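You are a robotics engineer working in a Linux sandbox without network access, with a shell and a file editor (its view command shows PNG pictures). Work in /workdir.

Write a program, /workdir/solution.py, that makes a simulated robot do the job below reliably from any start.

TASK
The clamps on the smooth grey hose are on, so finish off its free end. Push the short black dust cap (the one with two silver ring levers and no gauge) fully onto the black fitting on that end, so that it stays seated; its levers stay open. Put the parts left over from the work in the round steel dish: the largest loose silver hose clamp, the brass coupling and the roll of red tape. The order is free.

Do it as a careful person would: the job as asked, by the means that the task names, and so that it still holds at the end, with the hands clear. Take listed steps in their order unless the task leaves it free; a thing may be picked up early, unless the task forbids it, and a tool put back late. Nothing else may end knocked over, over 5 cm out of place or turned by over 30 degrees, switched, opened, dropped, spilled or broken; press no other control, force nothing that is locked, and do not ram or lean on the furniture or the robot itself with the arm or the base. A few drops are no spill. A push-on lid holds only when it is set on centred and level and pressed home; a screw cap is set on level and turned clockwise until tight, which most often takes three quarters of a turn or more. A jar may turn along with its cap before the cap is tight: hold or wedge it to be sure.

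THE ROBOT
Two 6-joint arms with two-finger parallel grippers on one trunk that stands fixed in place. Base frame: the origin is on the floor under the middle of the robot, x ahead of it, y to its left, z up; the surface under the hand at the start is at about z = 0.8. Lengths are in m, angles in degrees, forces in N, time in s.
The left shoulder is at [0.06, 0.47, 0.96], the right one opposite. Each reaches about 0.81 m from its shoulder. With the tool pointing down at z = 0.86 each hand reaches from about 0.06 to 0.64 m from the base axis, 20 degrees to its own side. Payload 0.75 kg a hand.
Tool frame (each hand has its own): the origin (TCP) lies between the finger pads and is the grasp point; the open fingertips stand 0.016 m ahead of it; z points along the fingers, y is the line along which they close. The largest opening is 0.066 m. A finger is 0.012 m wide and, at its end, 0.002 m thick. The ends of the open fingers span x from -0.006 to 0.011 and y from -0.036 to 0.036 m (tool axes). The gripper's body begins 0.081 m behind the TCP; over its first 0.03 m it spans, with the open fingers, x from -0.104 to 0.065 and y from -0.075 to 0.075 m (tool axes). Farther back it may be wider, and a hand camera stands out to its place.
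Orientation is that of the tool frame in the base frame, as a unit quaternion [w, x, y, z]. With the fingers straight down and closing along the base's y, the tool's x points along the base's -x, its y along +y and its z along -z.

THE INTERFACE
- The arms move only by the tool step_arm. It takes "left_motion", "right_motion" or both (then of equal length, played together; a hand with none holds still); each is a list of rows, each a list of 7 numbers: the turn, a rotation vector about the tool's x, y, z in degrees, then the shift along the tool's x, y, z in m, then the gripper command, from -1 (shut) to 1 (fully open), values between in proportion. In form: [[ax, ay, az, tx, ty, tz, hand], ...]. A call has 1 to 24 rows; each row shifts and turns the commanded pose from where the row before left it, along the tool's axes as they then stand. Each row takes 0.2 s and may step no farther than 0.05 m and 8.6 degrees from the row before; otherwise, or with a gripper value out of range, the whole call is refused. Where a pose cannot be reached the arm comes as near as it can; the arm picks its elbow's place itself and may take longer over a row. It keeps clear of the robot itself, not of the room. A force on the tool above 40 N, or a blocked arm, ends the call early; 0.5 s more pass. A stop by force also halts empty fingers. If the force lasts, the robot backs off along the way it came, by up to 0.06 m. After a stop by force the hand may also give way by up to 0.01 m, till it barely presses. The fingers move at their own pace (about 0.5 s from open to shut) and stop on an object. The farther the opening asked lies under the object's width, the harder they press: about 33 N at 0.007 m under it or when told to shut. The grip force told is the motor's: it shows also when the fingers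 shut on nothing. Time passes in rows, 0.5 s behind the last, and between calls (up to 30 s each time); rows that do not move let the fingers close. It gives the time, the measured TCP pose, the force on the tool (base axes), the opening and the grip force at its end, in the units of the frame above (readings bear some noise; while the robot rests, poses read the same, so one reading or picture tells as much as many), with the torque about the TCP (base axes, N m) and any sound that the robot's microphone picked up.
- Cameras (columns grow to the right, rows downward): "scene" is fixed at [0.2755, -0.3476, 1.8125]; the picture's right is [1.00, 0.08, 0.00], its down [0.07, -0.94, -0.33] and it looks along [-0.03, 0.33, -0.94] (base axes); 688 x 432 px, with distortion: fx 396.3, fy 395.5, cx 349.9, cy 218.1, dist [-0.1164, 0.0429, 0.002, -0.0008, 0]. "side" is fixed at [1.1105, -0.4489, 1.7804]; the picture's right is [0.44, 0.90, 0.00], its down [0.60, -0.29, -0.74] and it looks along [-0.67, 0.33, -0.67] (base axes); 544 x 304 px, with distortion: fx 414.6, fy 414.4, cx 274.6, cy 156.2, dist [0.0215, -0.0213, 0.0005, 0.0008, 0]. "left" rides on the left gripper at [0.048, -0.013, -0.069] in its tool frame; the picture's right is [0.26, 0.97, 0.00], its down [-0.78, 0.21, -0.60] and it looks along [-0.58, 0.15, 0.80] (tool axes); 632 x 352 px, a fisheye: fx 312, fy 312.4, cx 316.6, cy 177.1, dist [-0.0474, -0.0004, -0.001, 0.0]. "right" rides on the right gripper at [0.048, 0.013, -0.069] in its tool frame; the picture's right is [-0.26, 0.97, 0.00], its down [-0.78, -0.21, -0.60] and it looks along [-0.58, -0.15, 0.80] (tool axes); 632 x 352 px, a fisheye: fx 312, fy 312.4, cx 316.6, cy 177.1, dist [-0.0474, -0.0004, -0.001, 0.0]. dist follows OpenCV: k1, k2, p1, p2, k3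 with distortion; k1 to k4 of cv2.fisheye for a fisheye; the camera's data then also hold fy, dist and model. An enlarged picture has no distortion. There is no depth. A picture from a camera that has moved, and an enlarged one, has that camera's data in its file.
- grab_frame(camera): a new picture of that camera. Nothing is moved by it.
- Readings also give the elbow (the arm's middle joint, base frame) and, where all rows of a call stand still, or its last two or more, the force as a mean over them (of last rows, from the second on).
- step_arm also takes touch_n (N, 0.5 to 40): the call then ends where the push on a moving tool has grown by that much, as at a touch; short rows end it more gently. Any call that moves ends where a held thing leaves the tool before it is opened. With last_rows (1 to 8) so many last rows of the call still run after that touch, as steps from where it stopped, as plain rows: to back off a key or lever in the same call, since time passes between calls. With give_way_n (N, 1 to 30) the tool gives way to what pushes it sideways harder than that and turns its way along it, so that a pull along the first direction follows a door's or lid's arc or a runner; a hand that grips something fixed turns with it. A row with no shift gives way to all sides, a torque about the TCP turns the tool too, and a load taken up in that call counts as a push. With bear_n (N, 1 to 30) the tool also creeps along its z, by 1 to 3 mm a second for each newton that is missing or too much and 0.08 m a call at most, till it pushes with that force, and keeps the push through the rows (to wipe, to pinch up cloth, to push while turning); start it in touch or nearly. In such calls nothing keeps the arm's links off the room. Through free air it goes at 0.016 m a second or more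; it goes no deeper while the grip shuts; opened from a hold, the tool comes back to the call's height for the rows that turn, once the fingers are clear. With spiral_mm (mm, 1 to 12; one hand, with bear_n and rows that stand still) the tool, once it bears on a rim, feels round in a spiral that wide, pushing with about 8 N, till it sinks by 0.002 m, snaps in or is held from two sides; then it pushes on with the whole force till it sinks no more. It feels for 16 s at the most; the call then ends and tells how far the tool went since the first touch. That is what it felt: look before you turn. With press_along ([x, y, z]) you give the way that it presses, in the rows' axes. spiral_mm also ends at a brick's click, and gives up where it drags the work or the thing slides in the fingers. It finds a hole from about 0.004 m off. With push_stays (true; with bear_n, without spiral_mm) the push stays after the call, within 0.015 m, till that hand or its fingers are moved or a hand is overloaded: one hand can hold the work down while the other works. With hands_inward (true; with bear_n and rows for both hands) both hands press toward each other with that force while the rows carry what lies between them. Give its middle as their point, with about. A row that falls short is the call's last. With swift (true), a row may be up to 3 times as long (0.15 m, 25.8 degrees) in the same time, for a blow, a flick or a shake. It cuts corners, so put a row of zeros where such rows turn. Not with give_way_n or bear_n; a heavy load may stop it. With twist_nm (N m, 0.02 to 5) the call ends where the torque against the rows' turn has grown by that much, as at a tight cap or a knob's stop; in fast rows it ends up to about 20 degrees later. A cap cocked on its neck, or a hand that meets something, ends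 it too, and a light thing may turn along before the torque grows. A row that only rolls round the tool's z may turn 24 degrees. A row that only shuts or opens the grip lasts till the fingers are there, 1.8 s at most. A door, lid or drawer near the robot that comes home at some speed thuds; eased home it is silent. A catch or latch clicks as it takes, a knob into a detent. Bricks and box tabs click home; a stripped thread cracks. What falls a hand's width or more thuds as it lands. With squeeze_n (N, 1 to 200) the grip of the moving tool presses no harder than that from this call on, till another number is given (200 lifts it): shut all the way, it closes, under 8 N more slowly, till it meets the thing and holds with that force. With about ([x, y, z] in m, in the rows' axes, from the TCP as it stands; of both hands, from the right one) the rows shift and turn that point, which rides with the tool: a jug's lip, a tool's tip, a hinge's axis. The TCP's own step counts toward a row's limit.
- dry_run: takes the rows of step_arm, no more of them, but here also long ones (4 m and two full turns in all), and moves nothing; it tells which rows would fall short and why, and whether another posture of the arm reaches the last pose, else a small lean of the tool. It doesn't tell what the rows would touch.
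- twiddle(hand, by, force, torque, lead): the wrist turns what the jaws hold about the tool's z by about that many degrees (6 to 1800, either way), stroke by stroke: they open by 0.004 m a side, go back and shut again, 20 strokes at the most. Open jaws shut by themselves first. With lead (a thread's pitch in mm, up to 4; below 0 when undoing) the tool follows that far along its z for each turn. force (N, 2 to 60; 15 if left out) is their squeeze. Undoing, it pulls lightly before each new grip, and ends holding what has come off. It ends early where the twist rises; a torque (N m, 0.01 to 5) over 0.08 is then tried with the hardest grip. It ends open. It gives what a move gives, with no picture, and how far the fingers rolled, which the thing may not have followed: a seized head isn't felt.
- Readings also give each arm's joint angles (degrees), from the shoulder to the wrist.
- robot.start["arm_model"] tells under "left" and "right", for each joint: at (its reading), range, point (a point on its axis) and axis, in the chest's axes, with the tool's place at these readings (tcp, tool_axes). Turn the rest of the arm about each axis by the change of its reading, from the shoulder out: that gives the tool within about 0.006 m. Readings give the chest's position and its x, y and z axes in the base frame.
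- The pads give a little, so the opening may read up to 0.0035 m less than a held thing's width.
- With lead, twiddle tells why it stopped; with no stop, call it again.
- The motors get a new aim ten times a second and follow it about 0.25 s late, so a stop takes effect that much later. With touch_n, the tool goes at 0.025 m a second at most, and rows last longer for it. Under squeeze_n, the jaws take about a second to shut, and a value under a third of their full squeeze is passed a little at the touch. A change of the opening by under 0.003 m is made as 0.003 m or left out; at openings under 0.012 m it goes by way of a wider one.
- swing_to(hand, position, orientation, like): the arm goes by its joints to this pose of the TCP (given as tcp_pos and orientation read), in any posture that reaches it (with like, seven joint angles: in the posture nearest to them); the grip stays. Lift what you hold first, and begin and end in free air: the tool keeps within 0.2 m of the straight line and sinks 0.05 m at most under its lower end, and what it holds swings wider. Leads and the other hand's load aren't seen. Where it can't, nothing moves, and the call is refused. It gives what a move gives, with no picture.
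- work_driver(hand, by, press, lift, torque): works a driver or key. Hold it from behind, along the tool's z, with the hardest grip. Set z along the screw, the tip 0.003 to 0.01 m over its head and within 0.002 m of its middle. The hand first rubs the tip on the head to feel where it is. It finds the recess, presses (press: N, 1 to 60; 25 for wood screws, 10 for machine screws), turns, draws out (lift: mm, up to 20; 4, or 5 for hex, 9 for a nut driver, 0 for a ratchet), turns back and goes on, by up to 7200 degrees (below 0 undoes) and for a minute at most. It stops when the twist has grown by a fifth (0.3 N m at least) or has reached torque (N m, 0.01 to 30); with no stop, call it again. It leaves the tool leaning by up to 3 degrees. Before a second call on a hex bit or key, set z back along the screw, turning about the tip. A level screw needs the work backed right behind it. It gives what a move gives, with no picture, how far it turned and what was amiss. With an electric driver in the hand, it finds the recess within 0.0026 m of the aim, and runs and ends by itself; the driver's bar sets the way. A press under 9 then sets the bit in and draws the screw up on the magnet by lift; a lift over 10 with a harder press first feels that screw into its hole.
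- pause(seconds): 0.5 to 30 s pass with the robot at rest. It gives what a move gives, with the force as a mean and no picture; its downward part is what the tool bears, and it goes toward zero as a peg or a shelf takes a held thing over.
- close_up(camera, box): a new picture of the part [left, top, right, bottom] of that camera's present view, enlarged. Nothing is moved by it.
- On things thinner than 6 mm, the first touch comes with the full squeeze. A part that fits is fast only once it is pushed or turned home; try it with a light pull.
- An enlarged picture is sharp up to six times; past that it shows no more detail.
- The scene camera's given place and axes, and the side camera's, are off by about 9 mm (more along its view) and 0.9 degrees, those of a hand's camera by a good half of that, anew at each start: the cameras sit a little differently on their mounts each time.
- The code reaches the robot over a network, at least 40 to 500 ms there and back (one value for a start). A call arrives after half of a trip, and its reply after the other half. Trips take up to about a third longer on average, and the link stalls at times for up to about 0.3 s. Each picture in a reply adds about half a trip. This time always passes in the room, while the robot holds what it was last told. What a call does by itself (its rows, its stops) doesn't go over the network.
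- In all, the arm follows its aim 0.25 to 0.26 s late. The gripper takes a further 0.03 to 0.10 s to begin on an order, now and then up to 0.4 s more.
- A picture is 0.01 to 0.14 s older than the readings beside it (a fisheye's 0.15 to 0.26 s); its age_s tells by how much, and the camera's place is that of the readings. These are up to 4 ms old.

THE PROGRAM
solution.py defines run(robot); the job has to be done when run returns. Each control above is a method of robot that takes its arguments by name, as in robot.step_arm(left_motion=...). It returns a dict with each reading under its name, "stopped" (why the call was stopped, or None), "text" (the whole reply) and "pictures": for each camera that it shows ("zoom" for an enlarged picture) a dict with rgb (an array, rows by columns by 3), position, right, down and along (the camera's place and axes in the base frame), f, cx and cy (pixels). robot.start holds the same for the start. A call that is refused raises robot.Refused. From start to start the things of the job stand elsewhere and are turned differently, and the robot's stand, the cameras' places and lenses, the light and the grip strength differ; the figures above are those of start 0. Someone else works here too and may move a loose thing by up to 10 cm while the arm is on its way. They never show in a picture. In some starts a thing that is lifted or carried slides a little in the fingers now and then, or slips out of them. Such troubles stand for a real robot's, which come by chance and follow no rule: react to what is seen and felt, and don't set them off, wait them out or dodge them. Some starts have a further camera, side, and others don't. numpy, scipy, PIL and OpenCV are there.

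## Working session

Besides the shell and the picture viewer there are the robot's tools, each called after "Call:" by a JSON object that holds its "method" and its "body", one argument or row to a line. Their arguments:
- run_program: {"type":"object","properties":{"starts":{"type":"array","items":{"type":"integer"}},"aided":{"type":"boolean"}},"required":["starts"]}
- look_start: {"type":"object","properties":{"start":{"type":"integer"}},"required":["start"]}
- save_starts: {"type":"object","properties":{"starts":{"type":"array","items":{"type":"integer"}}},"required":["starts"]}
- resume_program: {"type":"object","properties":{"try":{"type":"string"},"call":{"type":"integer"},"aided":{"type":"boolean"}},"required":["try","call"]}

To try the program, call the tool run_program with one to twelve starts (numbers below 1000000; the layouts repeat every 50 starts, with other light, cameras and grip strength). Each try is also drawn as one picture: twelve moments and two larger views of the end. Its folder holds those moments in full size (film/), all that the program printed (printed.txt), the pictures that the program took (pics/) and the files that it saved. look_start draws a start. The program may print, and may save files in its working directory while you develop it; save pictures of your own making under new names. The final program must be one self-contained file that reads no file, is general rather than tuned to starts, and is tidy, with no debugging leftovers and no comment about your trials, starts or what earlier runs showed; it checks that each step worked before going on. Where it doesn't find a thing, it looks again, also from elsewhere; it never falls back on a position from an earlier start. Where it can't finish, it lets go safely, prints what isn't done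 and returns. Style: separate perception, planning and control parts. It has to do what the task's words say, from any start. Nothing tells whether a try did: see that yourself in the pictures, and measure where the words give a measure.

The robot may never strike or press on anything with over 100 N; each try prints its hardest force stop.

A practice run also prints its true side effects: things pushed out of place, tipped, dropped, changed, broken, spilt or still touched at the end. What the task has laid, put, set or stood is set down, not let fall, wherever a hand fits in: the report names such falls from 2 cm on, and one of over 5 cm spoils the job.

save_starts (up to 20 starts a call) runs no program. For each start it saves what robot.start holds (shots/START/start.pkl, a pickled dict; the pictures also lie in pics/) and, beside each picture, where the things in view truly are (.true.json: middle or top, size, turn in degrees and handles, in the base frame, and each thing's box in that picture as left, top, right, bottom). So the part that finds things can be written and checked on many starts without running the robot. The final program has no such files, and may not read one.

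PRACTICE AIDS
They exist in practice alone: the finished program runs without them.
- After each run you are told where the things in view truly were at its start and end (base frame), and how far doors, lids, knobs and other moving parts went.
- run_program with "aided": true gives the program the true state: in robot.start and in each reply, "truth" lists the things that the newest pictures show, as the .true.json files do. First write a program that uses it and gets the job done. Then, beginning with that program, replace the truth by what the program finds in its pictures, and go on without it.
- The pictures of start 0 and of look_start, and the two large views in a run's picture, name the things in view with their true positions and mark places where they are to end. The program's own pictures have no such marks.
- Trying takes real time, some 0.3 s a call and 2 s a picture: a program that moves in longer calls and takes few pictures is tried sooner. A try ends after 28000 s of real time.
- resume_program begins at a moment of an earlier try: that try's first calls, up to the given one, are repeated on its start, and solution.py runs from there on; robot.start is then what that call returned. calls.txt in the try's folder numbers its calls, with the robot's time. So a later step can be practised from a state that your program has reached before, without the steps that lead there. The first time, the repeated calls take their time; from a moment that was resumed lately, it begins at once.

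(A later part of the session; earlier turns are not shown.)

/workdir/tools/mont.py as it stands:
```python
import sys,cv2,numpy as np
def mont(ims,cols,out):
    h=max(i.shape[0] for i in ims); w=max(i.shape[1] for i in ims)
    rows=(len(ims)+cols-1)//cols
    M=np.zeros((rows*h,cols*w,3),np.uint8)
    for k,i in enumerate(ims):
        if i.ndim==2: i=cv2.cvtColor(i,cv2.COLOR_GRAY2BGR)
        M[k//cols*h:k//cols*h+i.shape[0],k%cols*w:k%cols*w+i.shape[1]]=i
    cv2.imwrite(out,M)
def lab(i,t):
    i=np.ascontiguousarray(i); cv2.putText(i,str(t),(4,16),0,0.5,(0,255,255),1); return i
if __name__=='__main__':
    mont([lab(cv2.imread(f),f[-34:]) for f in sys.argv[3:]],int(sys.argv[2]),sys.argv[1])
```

```bash
cd /workdir; python3 tools/mont.py v/a.png 3 shots/{0,1,2,3,4,5}/pics/000_{left,right}.png; python3 -c "
import pickle,numpy as np
for s in range(40):
    d=pickle.load(open(f'shots/{s}/start.pkl','rb'))
    p=d['pictures']
    print(s,d['left_tcp_pos'],d['right_tcp_pos'],list(p),p['scene']['position'],p['scene']['f'],p['scene']['rgb'].shape,p['left']['f'],p['left']['rgb'].shape,p['left']['model'], d['chest position'])
"; cat shots/0/pics/000_right.true.json; echo; cat shots/2/pics/000_scene.true.json
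```

```text
0 [0.3441, 0.0853, 1.0272] [0.3649, -0.2047, 1.0279] ['scene', 'right', 'left', 'side'] [ 0.2755 -0.3476  1.8125] 396.3 (432, 688, 3) 312.0 (352, 632, 3) fisheye [-0.0001, 0.0, 0.9599]
1 [0.3191, 0.1544, 1.0277] [0.3365, -0.1097, 1.0274] ['scene', 'right', 'left', 'side'] [ 0.3566 -0.0916  2.1869] 523.7 (432, 688, 3) 312.0 (352, 632, 3) fisheye [0.0001, 0.0001, 0.96]
2 [0.2775, 0.0852, 1.0619] [0.3102, -0.1704, 1.0585] ['scene', 'right', 'left', 'side'] [ 0.0459 -0.0314  2.1879] 524.7 (432, 688, 3) 312.0 (352, 632, 3) fisheye [-0.0001, -0.0001, 0.96]
3 [0.3435, 0.0878, 1.0263] [0.3066, -0.1773, 1.1209] ['scene', 'right', 'left', 'side'] [ 0.4383 -0.0094  1.8659] 524.7 (432, 688, 3) 312.0 (352, 632, 3) fisheye [-0.0, -0.0, 0.9599]
4 [0.3382, 0.1057, 1.0265] [0.2632, -0.1225, 1.0949] ['scene', 'right', 'left', 'side'] [ 0.0191 -0.1189  2.151 ] 524.7 (432, 688, 3) 312.0 (352, 632, 3) fisheye [0.0, -0.0001, 0.9602]
5 [0.269, 0.1092, 1.0805] [0.2663, -0.1146, 1.0669] ['scene', 'right', 'left', 'side'] [ 0.71   -0.0444  2.1176] 524.7 (432, 688, 3) 312.0 (352, 632, 3) fisheye [-0.0001, 0.0001, 0.96]
6 [0.2763, 0.088, 1.0577] [0.268, -0.111, 1.0847] ['scene', 'right', 'left', 'side'] [0.6256 0.0448 1.768 ] 524.7 (432, 688, 3) 312.0 (352, 632, 3) fisheye [-0.0001, 0.0, 0.96]
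7 [0.3432, 0.0863, 1.0265] [0.3571, -0.2177, 1.0277] ['scene', 'right', 'left', 'side'] [ 0.3515 -0.0112  2.2335] 524.7 (432, 688, 3) 312.0 (352, 632, 3) fisheye [0.0001, 0.0001, 0.96]
8 [0.2767, 0.0893, 1.0562] [0.317, -0.1575, 1.0284] ['scene', 'right', 'left', 'side'] [ 0.3991 -0.3575  2.1412] 509.2 (432, 688, 3) 312.0 (352, 632, 3) fisheye [0.0001, -0.0001, 0.96]
9 [0.2826, 0.066, 1.0512] [0.3603, -0.2123, 1.0277] ['scene', 'right', 'left', 'side'] [ 0.0338 -0.3851  2.1264] 524.7 (432, 688, 3) 312.0 (352, 632, 3) fisheye [-0.0, -0.0, 0.9601]
10 [0.3354, 0.115, 1.0272] [0.2745, -0.0921, 1.0687] ['scene', 'right', 'left', 'side'] [ 0.527  -0.2634  2.1655] 494.8 (432, 688, 3) 312.0 (352, 632, 3) fisheye [-0.0001, 0.0001, 0.9599]
11 [0.3365, 0.1106, 1.0273] [0.3733, -0.1883, 1.0281] ['scene', 'right', 'left', 'side'] [0.564  0.0617 1.7907] 524.7 (432, 688, 3) 312.0 (352, 632, 3) fisheye [-0.0, -0.0001, 0.9598]
12 [0.3372, 0.1096, 1.0264] [0.2763, -0.0886, 1.0854] ['scene', 'right', 'left', 'side'] [ 0.4577 -0.0385  1.8436] 501.8 (432, 688, 3) 312.0 (352, 632, 3) fisheye [0.0001, -0.0, 0.9598]
13 [0.2742, 0.0955, 1.095] [0.2624, -0.1242, 1.082] ['scene', 'right', 'left', 'side'] [ 0.737  -0.0905  2.1151] 524.7 (432, 688, 3) 312.0 (352, 632, 3) fisheye [-0.0001, 0.0001, 0.9598]
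14 [0.3412, 0.0958, 1.0268] [0.3542, -0.2227, 1.0695] ['scene', 'right', 'left', 'side'] [-0.0241 -0.0075  1.8231] 524.7 (432, 688, 3) 312.0 (352, 632, 3) fisheye [0.0001, -0.0001, 0.9602]
15 [0.314, 0.1651, 1.0508] [0.3428, -0.0894, 1.0259] ['scene', 'right', 'left', 'side'] [ 0.5972 -0.0048  1.7966] 449.4 (432, 688, 3) 312.0 (352, 632, 3) fisheye [-0.0001, -0.0002, 0.9599]
16 [0.2649, 0.1183, 1.087] [0.2664, -0.1149, 1.0642] ['scene', 'right', 'left', 'side'] [0.5639 0.2653 1.8042] 487.1 (432, 688, 3) 312.0 (352, 632, 3) fisheye [0.0, 0.0001, 0.9601]
17 [0.3403, 0.0993, 1.0273] [0.3619, -0.2098, 1.057] ['scene', 'right', 'left', 'side'] [0.5693 0.0466 1.8138] 524.7 (432, 688, 3) 312.0 (352, 632, 3) fisheye [-0.0001, -0.0001, 0.96]
18 [0.3193, 0.1545, 1.0281] [0.3286, -0.1326, 1.0277] ['scene', 'right', 'left', 'side'] [0.5126 0.223  1.8249] 524.7 (432, 688, 3) 312.0 (352, 632, 3) fisheye [-0.0, 0.0002, 0.96]
19 [0.3225, 0.1461, 1.0274] [0.2609, -0.1251, 1.0901] ['scene', 'right', 'left', 'side'] [0.4565 0.0545 1.8584] 524.7 (432, 688, 3) 312.0 (352, 632, 3) fisheye [0.0, -0.0, 0.96]
20 [0.3328, 0.1211, 1.0281] [0.2993, -0.1901, 1.1264] ['scene', 'right', 'left', 'side'] [ 0.4013 -0.3053  1.8067] 359.0 (432, 688, 3) 312.0 (352, 632, 3) fisheye [0.0001, 0.0001, 0.9599]
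21 [0.3343, 0.1172, 1.0265] [0.2654, -0.1165, 1.0747] ['scene', 'right', 'left', 'side'] [ 0.5515 -0.0216  2.172 ] 524.7 (432, 688, 3) 312.0 (352, 632, 3) fisheye [0.0, 0.0001, 0.9602]
22 [0.3945, 0.2375, 1.0484] [0.3377, -0.1061, 1.0272] ['scene', 'right', 'left', 'side'] [ 0.5896 -0.1309  1.7825] 398.3 (432, 688, 3) 312.0 (352, 632, 3) fisheye [-0.0, 0.0001, 0.9598]
23 [0.3092, 0.173, 1.058] [0.3402, -0.0984, 1.0263] ['scene', 'right', 'left', 'side'] [0.6822 0.0789 1.8027] 524.7 (432, 688, 3) 312.0 (352, 632, 3) fisheye [0.0, -0.0, 0.9602]
24 [0.3442, 0.0829, 1.0267] [0.3178, -0.1566, 1.0277] ['scene', 'right', 'left', 'side'] [-0.0356 -0.1294  1.7981] 524.7 (432, 688, 3) 312.0 (352, 632, 3) fisheye [-0.0, 0.0001, 0.96]
25 [0.3351, 0.1143, 1.027] [0.3185, -0.1547, 1.0275] ['scene', 'right', 'left', 'side'] [0.5508 0.1596 1.7905] 524.7 (432, 688, 3) 312.0 (352, 632, 3) fisheye [-0.0001, 0.0002, 0.96]
26 [0.3106, 0.1711, 1.0913] [0.342, -0.0914, 1.0273] ['scene', 'right', 'left', 'side'] [0.5451 0.1236 1.8315] 524.7 (432, 688, 3) 312.0 (352, 632, 3) fisheye [-0.0, 0.0001, 0.96]
27 [0.3495, 0.0569, 1.0262] [0.2847, -0.211, 1.1499] ['scene', 'right', 'left', 'side'] [ 0.5597 -0.0597  1.8192] 512.4 (432, 688, 3) 312.0 (352, 632, 3) fisheye [-0.0, 0.0001, 0.96]
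28 [0.3691, 0.1958, 1.028] [0.3271, -0.1351, 1.0267] ['scene', 'right', 'left', 'side'] [ 0.0637 -0.2162  1.806 ] 524.7 (432, 688, 3) 312.0 (352, 632, 3) fisheye [-0.0002, -0.0, 0.9601]
29 [0.3121, 0.1678, 1.052] [0.2694, -0.1087, 1.0879] ['scene', 'right', 'left', 'side'] [ 0.3868 -0.0812  2.1773] 524.7 (432, 688, 3) 312.0 (352, 632, 3) fisheye [0.0, 0.0001, 0.96]
30 [0.3412, 0.0944, 1.0269] [0.3051, -0.1804, 1.114] ['scene', 'right', 'left', 'side'] [ 0.5148 -0.1118  1.816 ] 403.3 (432, 688, 3) 312.0 (352, 632, 3) fisheye [0.0001, 0.0001, 0.96]
31 [0.334, 0.119, 1.0263] [0.346, -0.2357, 1.0572] ['scene', 'right', 'left', 'side'] [0.5888 0.1151 1.7992] 524.7 (432, 688, 3) 312.0 (352, 632, 3) fisheye [-0.0002, 0.0001, 0.96]
32 [0.327, 0.1366, 1.0275] [0.324, -0.1437, 1.0556] ['scene', 'right', 'left', 'side'] [0.4187 0.1498 1.8227] 523.8 (432, 688, 3) 312.0 (352, 632, 3) fisheye [0.0001, 0.0, 0.96]
33 [0.3446, 0.0841, 1.0265] [0.2911, -0.2019, 1.1311] ['scene', 'right', 'left', 'side'] [ 0.613  -0.0491  1.8113] 524.7 (432, 688, 3) 312.0 (352, 632, 3) fisheye [-0.0, 0.0, 0.9602]
34 [0.3506, 0.0544, 1.0257] [0.3522, -0.2245, 1.0284] ['scene', 'right', 'left', 'side'] [ 0.7815 -0.0034  2.1168] 524.7 (432, 688, 3) 312.0 (352, 632, 3) fisheye [0.0001, 0.0001, 0.9601]
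35 [0.264, 0.1206, 1.0988] [0.3278, -0.1353, 1.0572] ['scene', 'right', 'left', 'side'] [ 0.5306 -0.1181  1.8202] 458.6 (432, 688, 3) 312.0 (352, 632, 3) fisheye [0.0002, 0.0, 0.96]
36 [0.3431, 0.089, 1.0262] [0.3007, -0.188, 1.0818] ['scene', 'right', 'left', 'side'] [-0.1    -0.3227  2.1223] 524.7 (432, 688, 3) 312.0 (352, 632, 3) fisheye [-0.0001, -0.0001, 0.9601]
37 [0.357, 0.219, 1.0281] [0.3292, -0.1306, 1.028] ['scene', 'right', 'left', 'side'] [0.5798 0.1162 1.8411] 518.3 (432, 688, 3) 312.0 (352, 632, 3) fisheye [-0.0002, -0.0003, 0.9601]
38 [0.2908, 0.2023, 1.1198] [0.2887, -0.0286, 1.0551] ['scene', 'right', 'left', 'side'] [0.5856 0.1884 1.8174] 493.0 (432, 688, 3) 312.0 (352, 632, 3) fisheye [0.0001, -0.0001, 0.96]
39 [0.3296, 0.1298, 1.0267] [0.3713, -0.1918, 1.0282] ['scene', 'right', 'left', 'side'] [ 0.0391 -0.3277  2.1529] 524.7 (432, 688, 3) 312.0 (352, 632, 3) fisheye [0.0001, 0.0, 0.9601]
{"time_s": 0.0, "things": [{"name": "wide hose clamp", "centre": [0.384, 0.067, 0.805], "size": [0.05, 0.044, 0.011], "yaw": 178.0, "tilt": 0, "foot_top_z": [0.8, 0.811], "box": [542, 4, 588, 65]}, {"name": "steel parts dish", "centre": [0.299, 0.204, 0.821], "size": [0.15, 0.146, 0.042], "yaw": 78.0, "tilt": 0, "foot_top_z": [0.8, 0.842], "box": [584, -42, 624, 30]}, {"name": "cam adapter", "centre": [0.478, -0.331, 0.817], "size": [0.039, 0.036, 0.066], "yaw": -132.0, "tilt": 87, "foot_top_z": [0.795, 0.839], "box": [235, 143, 273, 201]}, {"name": "brass coupling", "centre": [0.259, -0.003, 0.814], "size": [0.052, 0.031, 0.027], "yaw": -8.0, "tilt": 0, "foot_top_z": [0.8, 0.827], "box": [467, -114, 553, -30]}, {"name": "insulating tape", "centre": [0.259, -0.183, 0.809], "size": [0.062, 0.062, 0.019], "yaw": 72.0, "tilt": 0, "foot_top_z": [0.8, 0.819], "box": [294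, -99, 375, -35]}, {"name": "wide clamp screw", "centre": [0.363, 0.056, 0.805], "moves": "turns", "axis": [0.03, 1.0, 0.0], "pivot": [0.363, 0.053, 0.805], "now": -0.0, "shut_open": [0.0, 720.0], "box": [554, 12, 567, 26]}, {"name": "dust cap second cam lever", "centre": [0.341, -0.104, 0.818], "handles": [[0.331, -0.116, 0.818]], "moves": "turns", "axis": [0.0, 0.0, -1.0], "pivot": [0.356, -0.09, 0.818], "now": 125.0, "shut_open": [0.0, 125.0], "box": [414, -29, 459, 27]}, {"name": "dust cap first cam lever", "centre": [0.341, -0.036, 0.818], "handles": [[0.331, -0.024, 0.818]], "moves": "turns", "axis": [0.0, 0.0, 1.0], "pivot": [0.356, -0.049, 0.818], "now": 125.0, "shut_open": [0.0, 125.0], "box": [477, -37, 530, 33]}, {"name": "dust cap", "centre": [0.369, -0.07, 0.818], "size": [0.037, 0.037, 0.048], "yaw": 90.0, "tilt": 90, "foot_top_z": [0.8, 0.837], "box": [443, -7, 511, 58]}, {"name": "rear clamp screw", "centre": [0.484, -0.359, 0.827], "moves": "turns", "axis": [0.12, 0.21, -0.97], "pivot": [0.484, -0.36, 0.829], "now": 0.0, "shut_open": [0.0, 1980.0]}, {"name": "gauge coupler first cam lever", "centre": [0.509, 0.191, 0.818], "handles": [[0.507, 0.206, 0.818]], "moves": "turns", "axis": [0.0, 0.0, 1.0], "pivot": [0.515, 0.17, 0.818], "now": 0.0, "shut_open": [0.0, 125.0], "box": [604, 106, 630, 138]}, {"name": "nut driver", "centre": [0.528, -0.028, 0.816], "size": [0.224, 0.032, 0.032], "yaw": 94.0, "tilt": 0, "foot_top_z": [0.8, 0.832], "box": [422, 117, 577, 185]}, {"name": "test valve lever", "centre": [0.516, 0.265, 0.845], "handles": [[0.501, 0.264, 0.845]], "moves": "turns", "axis": [0.0, 0.0, -1.0], "pivot": [0.531, 0.266, 0.838], "now": 0.0, "shut_open": [0.0, 90.0], "box": [641, 129, 647, 147]}, {"name": "gauge coupler", "centre": [0.532, 0.24, 0.827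], "size": [0.041, 0.054, 0.16], "yaw": -177.0, "tilt": 90, "foot_top_z": [0.8, 0.853], "box": [594, 106, 648, 161]}, {"name": "gauge coupler second cam lever", "centre": [0.56, 0.193, 0.818], "handles": [[0.56, 0.208, 0.818]], "moves": "turns", "axis": [0.0, 0.0, -1.0], "pivot": [0.556, 0.173, 0.818], "now": 0.0, "shut_open": [0.0, 125.0], "box": [604, 147, 609, 151]}, {"name": "outlet hose", "centre": [0.608, -0.318, 0.847], "corners": [[0.507, -0.351, 0.819], [0.551, -0.374, 0.822], [0.662, -0.289, 0.867], [0.652, -0.214, 0.866]], "top_z": 0.869, "box": [231, 196, 382, 302]}]}
{"time_s": 0.0, "things": [{"name": "wide hose clamp", "centre": [0.42, 0.059, 0.805], "size": [0.05, 0.044, 0.011], "yaw": -136.0, "tilt": 0, "foot_top_z": [0.8, 0.811], "box": [329, 145, 344, 163]}, {"name": "steel parts dish", "centre": [0.372, 0.243, 0.821], "size": [0.15, 0.146, 0.042], "yaw": 2.0, "tilt": 0, "foot_top_z": [0.8, 0.842], "box": [238, 130, 293, 171]}, {"name": "cam adapter", "centre": [0.478, -0.281, 0.817], "size": [0.039, 0.036, 0.066], "yaw": -132.0, "tilt": 87, "foot_top_z": [0.795, 0.839], "box": [451, 140, 476, 162]}, {"name": "brass coupling", "centre": [0.286, 0.053, 0.814], "size": [0.052, 0.031, 0.027], "yaw": -165.0, "tilt": 0, "foot_top_z": [0.8, 0.827], "box": [326, 191, 337, 212]}, {"name": "insulating tape", "centre": [0.266, -0.196, 0.809], "size": [0.062, 0.062, 0.019], "yaw": 14.0, "tilt": 0, "foot_top_z": [0.8, 0.819], "box": [410, 212, 434, 236]}, {"name": "dust cap first cam lever", "centre": [0.341, 0.014, 0.818], "handles": [[0.331, 0.026, 0.818]], "moves": "turns", "axis": [0.0, 0.0, 1.0], "pivot": [0.356, 0.001, 0.818], "now": 125.0, "shut_open": [0.0, 125.0], "box": [341, 175, 356, 193]}, {"name": "dust cap second cam lever", "centre": [0.341, -0.054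, 0.818], "handles": [[0.331, -0.066, 0.818]], "moves": "turns", "axis": [0.0, 0.0, -1.0], "pivot": [0.356, -0.04, 0.818], "now": 125.0, "shut_open": [0.0, 125.0], "box": [369, 178, 380, 198]}, {"name": "dust cap", "centre": [0.369, -0.02, 0.818], "size": [0.037, 0.037, 0.048], "yaw": 90.0, "tilt": 90, "foot_top_z": [0.8, 0.837], "box": [352, 166, 372, 185]}, {"name": "wide clamp screw", "centre": [0.414, 0.036, 0.805], "moves": "turns", "axis": [-0.7, 0.72, 0.0], "pivot": [0.416, 0.034, 0.805], "now": -0.0, "shut_open": [0.0, 720.0]}, {"name": "nut driver", "centre": [0.528, 0.022, 0.816], "size": [0.224, 0.032, 0.032], "yaw": 94.0, "tilt": 0, "foot_top_z": [0.8, 0.832], "box": [316, 109, 398, 124]}, {"name": "gauge coupler first cam lever", "centre": [0.509, 0.241, 0.818], "handles": [[0.507, 0.256, 0.818]], "moves": "turns", "axis": [0.0, 0.0, 1.0], "pivot": [0.515, 0.22, 0.818], "now": 0.0, "shut_open": [0.0, 125.0], "box": [268, 110, 286, 117]}, {"name": "outlet hose", "centre": [0.608, -0.268, 0.847], "corners": [[0.507, -0.301, 0.819], [0.551, -0.324, 0.822], [0.662, -0.239, 0.867], [0.652, -0.164, 0.866]], "top_z": 0.869, "box": [433, 75, 487, 146]}, {"name": "test valve lever", "centre": [0.516, 0.315, 0.845], "handles": [[0.501, 0.314, 0.845]], "moves": "turns", "axis": [0.0, 0.0, -1.0], "pivot": [0.531, 0.316, 0.838], "now": 0.0, "shut_open": [0.0, 90.0], "box": [246, 94, 254, 113]}, {"name": "gauge coupler", "centre": [0.532, 0.29, 0.827], "size": [0.041, 0.054, 0.16], "yaw": -177.0, "tilt": 90, "foot_top_z": [0.8, 0.853], "box": [233, 90, 292, 114]}, {"name": "gauge coupler second cam lever", "centre": [0.56, 0.243, 0.818], "handles": [[0.56, 0.258, 0.818]], "moves": "turns", "axis": [0.0, 0.0, -1.0], "pivot": [0.556, 0.223, 0.818], "now": 0.0, "shut_open":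 [0.0, 125.0], "box": [271, 88, 285, 97]}, {"name": "timber offcut", "centre": [0.64, -0.264, 0.818], "size": [0.128, 0.036, 0.036], "yaw": 90.0, "tilt": 0, "foot_top_z": [0.8, 0.836], "box": [440, 85, 489, 108]}]}
```

View /workdir/v/a.png

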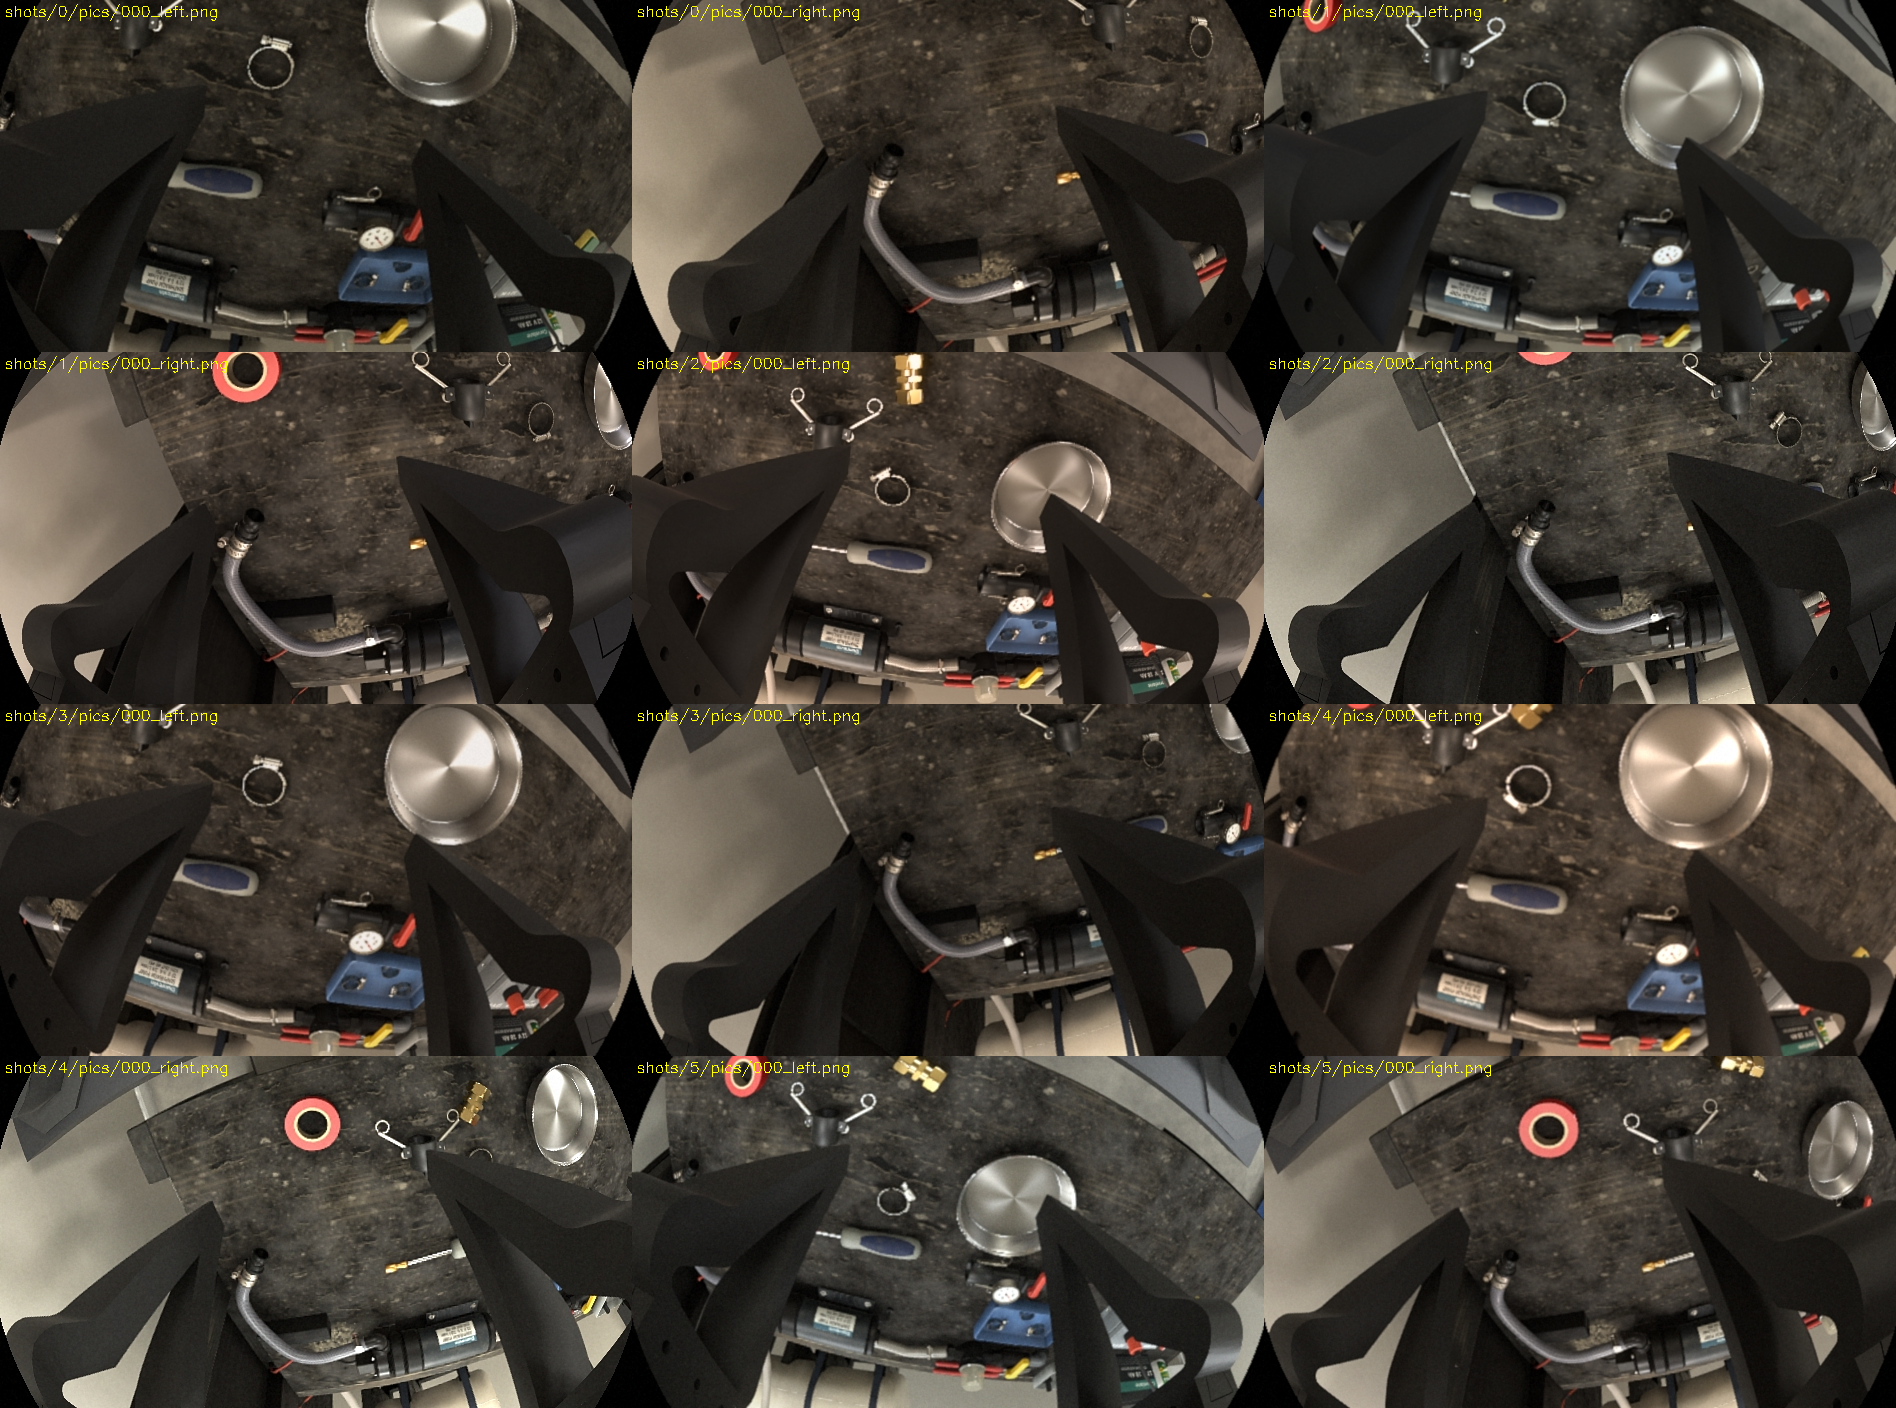

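```bash
cd /workdir; cat > solution.py <<'E'
import numpy as np, cv2, pickle
from scipy.spatial.transform import Rotation as Rot
LOG=[]
def pose(r,h):
    q=r[h+'_orientation']; return np.array(r[h+'_tcp_pos']), Rot.from_quat([q[1],q[2],q[3],q[0]])
def run(robot):
    st=robot.start
    print(st.keys())
    T={t['name']:t for t in st['truth']}
    print(st['truth'])
    last=[st]
    def call(n,**k):
        r=getattr(robot,n)(**k); LOG.append((n,k,r)); 
        print('>>',n,{a:b for a,b in k.items() if 'motion' not in a}); print(r['text']); print(list(r.keys()), list(r.get('pictures',{})))
        if 'left_tcp_pos' in r: last[0]=r
        return r
    def zoom(cam,name,half):
        b=T[name]['box']
    def go(h,p,R,g=1):
        p0,R0=pose(last[0],h)
        d=np.array(p)-p0; rv=(R0.inv()*R).as_rotvec()
        n=int(np.ceil(max(np.linalg.norm(d)/0.03,np.degrees(np.linalg.norm(rv))/7,1)))
        rows=[];Rc=R0
        for i in range(n):
            rows.append(list(np.degrees(rv/n))+list(Rc.inv().apply(d/n))+[g]); Rc=Rc*Rot.from_rotvec(rv/n)
        r=call('step_arm',**{h+'_motion':rows})
        p1,R1=pose(r,h); print('ERR',p1-p,np.degrees((R1*R.inv()).as_rotvec()))
    D=Rot.from_matrix(np.diag([-1,1,-1.]))
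    def down(yaw): return Rot.from_euler('z',yaw,degrees=True)*D
    cap=np.array(T['dust cap']['centre']); ad=np.array(T['cam adapter']['centre'])
    go('left',cap+[-0.02,0,0.10],down(0))
    call('close_up',camera='left',box=[200,0,440,200])
    go('right',ad+[-0.02,0,0.10],down(0))
    call('close_up',camera='right',box=[200,0,440,200])
    call('step_arm',right_motion=[[0,0,0,0,0,0,1]]*3)
    call('pause',seconds=1)
    go('right',ad+[-0.02,0.02,0.05],down(-42))
    call('close_up',camera='right',box=[200,0,440,200])
    go('left',cap+[-0.0,0,0.05],down(0))
    call('close_up',camera='left',box=[200,0,440,200])
    call('close_up',camera='scene',box=[400,300,560,420])
    call('grab_frame',camera='side')
    pickle.dump(LOG,open('log.pkl','wb'))
E
```

```text
(no output)
```

Call:
{"method": "run_program", "body": {
  "starts": [0],
  "aided": true
}}

```text
start 0: the program ran to its end; ended at 10 s after 12 calls; force stops 0; side effects: none; picture: runs/003_start0/film.png
truly, at the start (base frame, m): wide hose clamp middle [0.384, 0.067, 0.805], turned 178.0 degrees; steel parts dish middle [0.299, 0.204, 0.821], turned 78.0 degrees; cam adapter middle [0.478, -0.331, 0.817], turned -132.0 degrees; brass coupling middle [0.259, -0.003, 0.814], turned -8.0 degrees; insulating tape middle [0.259, -0.183, 0.809], turned 72.0 degrees; wide clamp screw middle [0.363, 0.056, 0.805], turned to -0.0 degrees (shut 0.0, open 720.0); dust cap second cam lever middle [0.341, -0.104, 0.818], turned to 125.0 degrees (shut 0.0, open 125.0); dust cap first cam lever middle [0.341, -0.036, 0.818], turned to 125.0 degrees (shut 0.0, open 125.0); dust cap middle [0.369, -0.07, 0.818], turned 90.0 degrees; rear clamp screw middle [0.484, -0.359, 0.827],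 turned to 0.0 degrees (shut 0.0, open 1980.0); gauge coupler first cam lever middle [0.509, 0.191, 0.818], turned to 0.0 degrees (shut 0.0, open 125.0); nut driver middle [0.528, -0.028, 0.816], turned 94.0 degrees; test valve lever middle [0.516, 0.265, 0.845], turned to 0.0 degrees (shut 0.0, open 90.0); gauge coupler middle [0.532, 0.24, 0.827], turned -177.0 degrees; gauge coupler second cam lever middle [0.56, 0.193, 0.818], turned to 0.0 degrees (shut 0.0, open 125.0); outlet hose middle [0.608, -0.318, 0.847]
truly, at the end (base frame, m): wide hose clamp middle [0.384, 0.067, 0.805], turned 178.0 degrees; steel parts dish middle [0.299, 0.204, 0.821], turned 78.0 degrees; cam adapter middle [0.478, -0.331, 0.817], turned -132.0 degrees; brass coupling middle [0.259, -0.003, 0.814], turned -8.0 degrees; insulating tape middle [0.259, -0.183, 0.809], turned 72.0 degrees; rear clamp screw middle [0.484, -0.359, 0.827], turned to 0.0 degrees (shut 0.0, open 1980.0); dust cap first cam lever middle [0.341, -0.036, 0.818], turned to 125.0 degrees (shut 0.0, open 125.0); dust cap middle [0.369, -0.07, 0.818], turned 90.0 degrees; dust cap second cam lever middle [0.341, -0.104, 0.818], turned to 125.0 degrees (shut 0.0, open 125.0); outlet hose middle [0.608, -0.318, 0.847]; wide clamp screw middle [0.363, 0.056, 0.805], turned to -0.0 degrees (shut 0.0, open 720.0); timber offcut middle [0.64, -0.314, 0.818], turned 90.0 degrees; pump outlet clamp screw middle [0.634, -0.206, 0.855], turned to 630.0 degrees (shut 0.0, open 720.0); nut driver middle [0.528, -0.028, 0.816], turned 94.0 degrees; pump wire middle [0.741, -0.332, 0.824]; gauge coupler first cam lever middle [0.509, 0.191, 0.818], turned to 0.0 degrees (shut 0.0, open 125.0)
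truly, parts that move: wide clamp screw turns from 0 (shut) to 720 (open) degrees: -0 at the start, -0 to -0 on the way, -0 at the end; dust cap second cam lever turns from 0 (shut) to 125 (open) degrees: 125 at the start, 125 to 125 on the way, 125 at the end; dust cap first cam lever turns from 0 (shut) to 125 (open) degrees: 125 at the start, 125 to 125 on the way, 125 at the end; rear clamp screw turns from 0 (shut) to 1980 (open) degrees: 0 at the start, 0 to 0 on the way, 0 at the end; gauge coupler first cam lever turns from 0 (shut) to 125 (open) degrees: 0 at the start, 0 to 0 on the way, 0 at the end; test valve lever turns from 0 (shut) to 90 (open) degrees: 0 at the start, 0 to 0 on the way, 0 at the end; gauge coupler second cam lever turns from 0 (shut) to 125 (open) degrees: 0 at the start, 0 to 0 on the way, 0 at the end; front clamp screw turns from 0 (shut) to 720 (open) degrees: 0 at the start, 0 to 0 on the way, 0 at the end
ion', 'right_ft_force', 'right_torque', 'right_gripper_width', 'right_gripper_force', 'right_joint angles', 'right_elbow', "right joints allow a turn about the tool's z of", 'chest position', 'chest axes', 'truth', 'pictures'] []
ERR [ 0.0011 -0.0015  0.0014] [-0.06589161  0.14799497  0.67339375]
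>> close_up {'camera': 'right', 'box': [200, 0, 440, 200]}
2.13 times; it has an f, cx and cy of its own
['stopped', 'text', '2.13 times; it has an f, cx and cy of its own', 'truth', 'pictures'] ['zoom']
>> step_arm {}
clock: 9.7
left_tcp_pos: [0.3483, -0.0318, 0.9419]
left_orientation: [0.003, 0.003, 1.0, -0.001]
left_ft_force: [-1.6, 3.1, 2.3]
left_torque: [0.32, 0.28, -0.05]
left_gripper_width: 0.0661
left_gripper_force: 0.0
left_joint angles: [60.2, 60.3, 0.0, 13.3, -0.2, 106.2, 59.8]
left_elbow: [0.2041, 0.218, 1.057]
left hand out of reach, approached as far as the arm can: row 1 (row 1: the arm is stretched; short by 0.012 m and 0.0 degrees)
right_tcp_pos: [0.459, -0.3123, 0.868]
right_orientation: [-0.001, 0.353, 0.935, -0.001]
right_ft_force: [2.1, 0.7, 6.1]
right_torque: [-0.26, 0.36, 0.04]
right_gripper_width: 0.0661
right_gripper_force: 0.1
right_joint angles: [21.5, 22.2, 0.0, 97.3, 0.1, 60.7, 62.8]
right_elbow: [0.217, -0.408, 1.2152]
left joints allow a turn about the tool's z of: [230.0, -110.0]
chest position: [-0.0001, 0.0, 0.9599]
chest axes: [[1.0, 0.0, 0.0], [0.0, 1.0, 0.0], [0.0, 0.0, 1.0]]
['stopped', 'text', 'clock', 'left_tcp_pos', 'left_orientation', 'left_ft_force', 'left_torque', 'left_gripper_width', 'left_gripper_force', 'left_joint angles', 'left_elbow', 'left hand out of reach, approached as far as the arm can', 'right_tcp_pos', 'right_orientation', 'right_ft_force', 'right_torque', 'right_gripper_width', 'right_gripper_force', 'right_joint angles', 'right_elbow', "left joints allow a turn about the tool's z of", 'chest position', 'chest axes', 'truth', 'pictures'] []
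ERR [-0.0207  0.0382  0.0739] [-0.11459083 -0.3437725  -0.3437725 ]
>> close_up {'camera': 'left', 'box': [200, 0, 440, 200]}
2.13 times; it has an f, cx and cy of its own
['stopped', 'text', '2.13 times; it has an f, cx and cy of its own', 'truth', 'pictures'] ['zoom']
>> close_up {'camera': 'scene', 'box': [400, 300, 560, 420]}
3.32 times; it has an f, cx and cy of its own
['stopped', 'text', '3.32 times; it has an f, cx and cy of its own', 'truth', 'pictures'] ['zoom']
>> grab_frame {'camera': 'side'}
taken
['stopped', 'text', 'taken', 'truth', 'pictures'] ['side']
```

```bash
cd /workdir; ls runs/003_start0 runs/003_start0/pics; grep -v "^\[" runs/003_start0/printed.txt | cut -c1-220 | grep -E "ERR|>>|reach|tcp_pos|force:|clock" | grep -v gripper; python3 tools/mont.py v/a.png 3 runs/003_start0/pics/*zoom*.png
```

```text
runs/003_start0:
calls.txt
film
film.png
log.pkl
pics
printed.txt
solution.py

runs/003_start0/pics:
000_left.json
000_left.png
000_right.json
000_right.png
000_scene.json
000_scene.png
000_side.json
000_side.png
002_zoom.json
002_zoom.png
004_zoom.json
004_zoom.png
009_zoom.json
009_zoom.png
011_zoom.json
011_zoom.png
012_zoom.json
012_zoom.png
013_side.json
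013_side.png
>> step_arm {}
clock: 1.9
left_tcp_pos: [0.3475, -0.0276, 0.9519]
left_ft_force: [-3.4, 7.9, 1.3]
left hand out of reach, approached as far as the arm can: row 6 (row 6: the arm is stretched; short by 0.024 m and 0.0 degrees)
right_tcp_pos: [0.3651, -0.2049, 1.028]
right_ft_force: [0.7, -0.2, -1.2]
ERR [-0.0015  0.0424  0.0339] [ 0.         -0.22918274 -0.11459137]
>> close_up {'camera': 'left', 'box': [200, 0, 440, 200]}
>> step_arm {}
clock: 4.1
left_tcp_pos: [0.3469, -0.0265, 0.946]
left_ft_force: [-1.7, 5.1, 0.7]
right_tcp_pos: [0.4569, -0.3279, 0.9234]
right_ft_force: [2.0, 2.1, 6.3]
ERR [-0.0011  0.0031  0.0064] [ 0.34377135 -0.45836181 -0.2291809 ]
>> close_up {'camera': 'right', 'box': [200, 0, 440, 200]}
>> step_arm {}
clock: 5.4
left_tcp_pos: [0.3468, -0.0265, 0.946]
left_ft_force: [-2.2, 4.8, -0.3]
left_mean force: [-1.94, 4.68, 0.15]
right_tcp_pos: [0.4569, -0.3281, 0.9222]
right_ft_force: [1.8, 2.5, 7.6]
right_mean force: [1.2, 2.48, 6.91]
>> pause {'seconds': 1}
clock: 7.0
left_tcp_pos: [0.3468, -0.0265, 0.946]
left_ft_force: [-1.8, 4.9, 0.5]
left_mean force: [-2.08, 4.69, -0.02]
right_tcp_pos: [0.4569, -0.3281, 0.9222]
right_ft_force: [1.1, 2.6, 6.6]
right_mean force: [1.13, 2.32, 7.23]
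>> step_arm {}
clock: 8.7
left_tcp_pos: [0.3469, -0.0265, 0.946]
left_ft_force: [-2.1, 3.1, 0.9]
right_tcp_pos: [0.4591, -0.3125, 0.8684]
right_ft_force: [2.0, 1.0, 6.2]
ERR [ 0.0011 -0.0015  0.0014] [-0.06589161  0.14799497  0.67339375]
>> close_up {'camera': 'right', 'box': [200, 0, 440, 200]}
>> step_arm {}
clock: 9.7
left_tcp_pos: [0.3483, -0.0318, 0.9419]
left_ft_force: [-1.6, 3.1, 2.3]
left hand out of reach, approached as far as the arm can: row 1 (row 1: the arm is stretched; short by 0.012 m and 0.0 degrees)
right_tcp_pos: [0.459, -0.3123, 0.868]
right_ft_force: [2.1, 0.7, 6.1]
ERR [-0.0207  0.0382  0.0739] [-0.11459083 -0.3437725  -0.3437725 ]
>> close_up {'camera': 'left', 'box': [200, 0, 440, 200]}
>> close_up {'camera': 'scene', 'box': [400, 300, 560, 420]}
>> grab_frame {'camera': 'side'}
```

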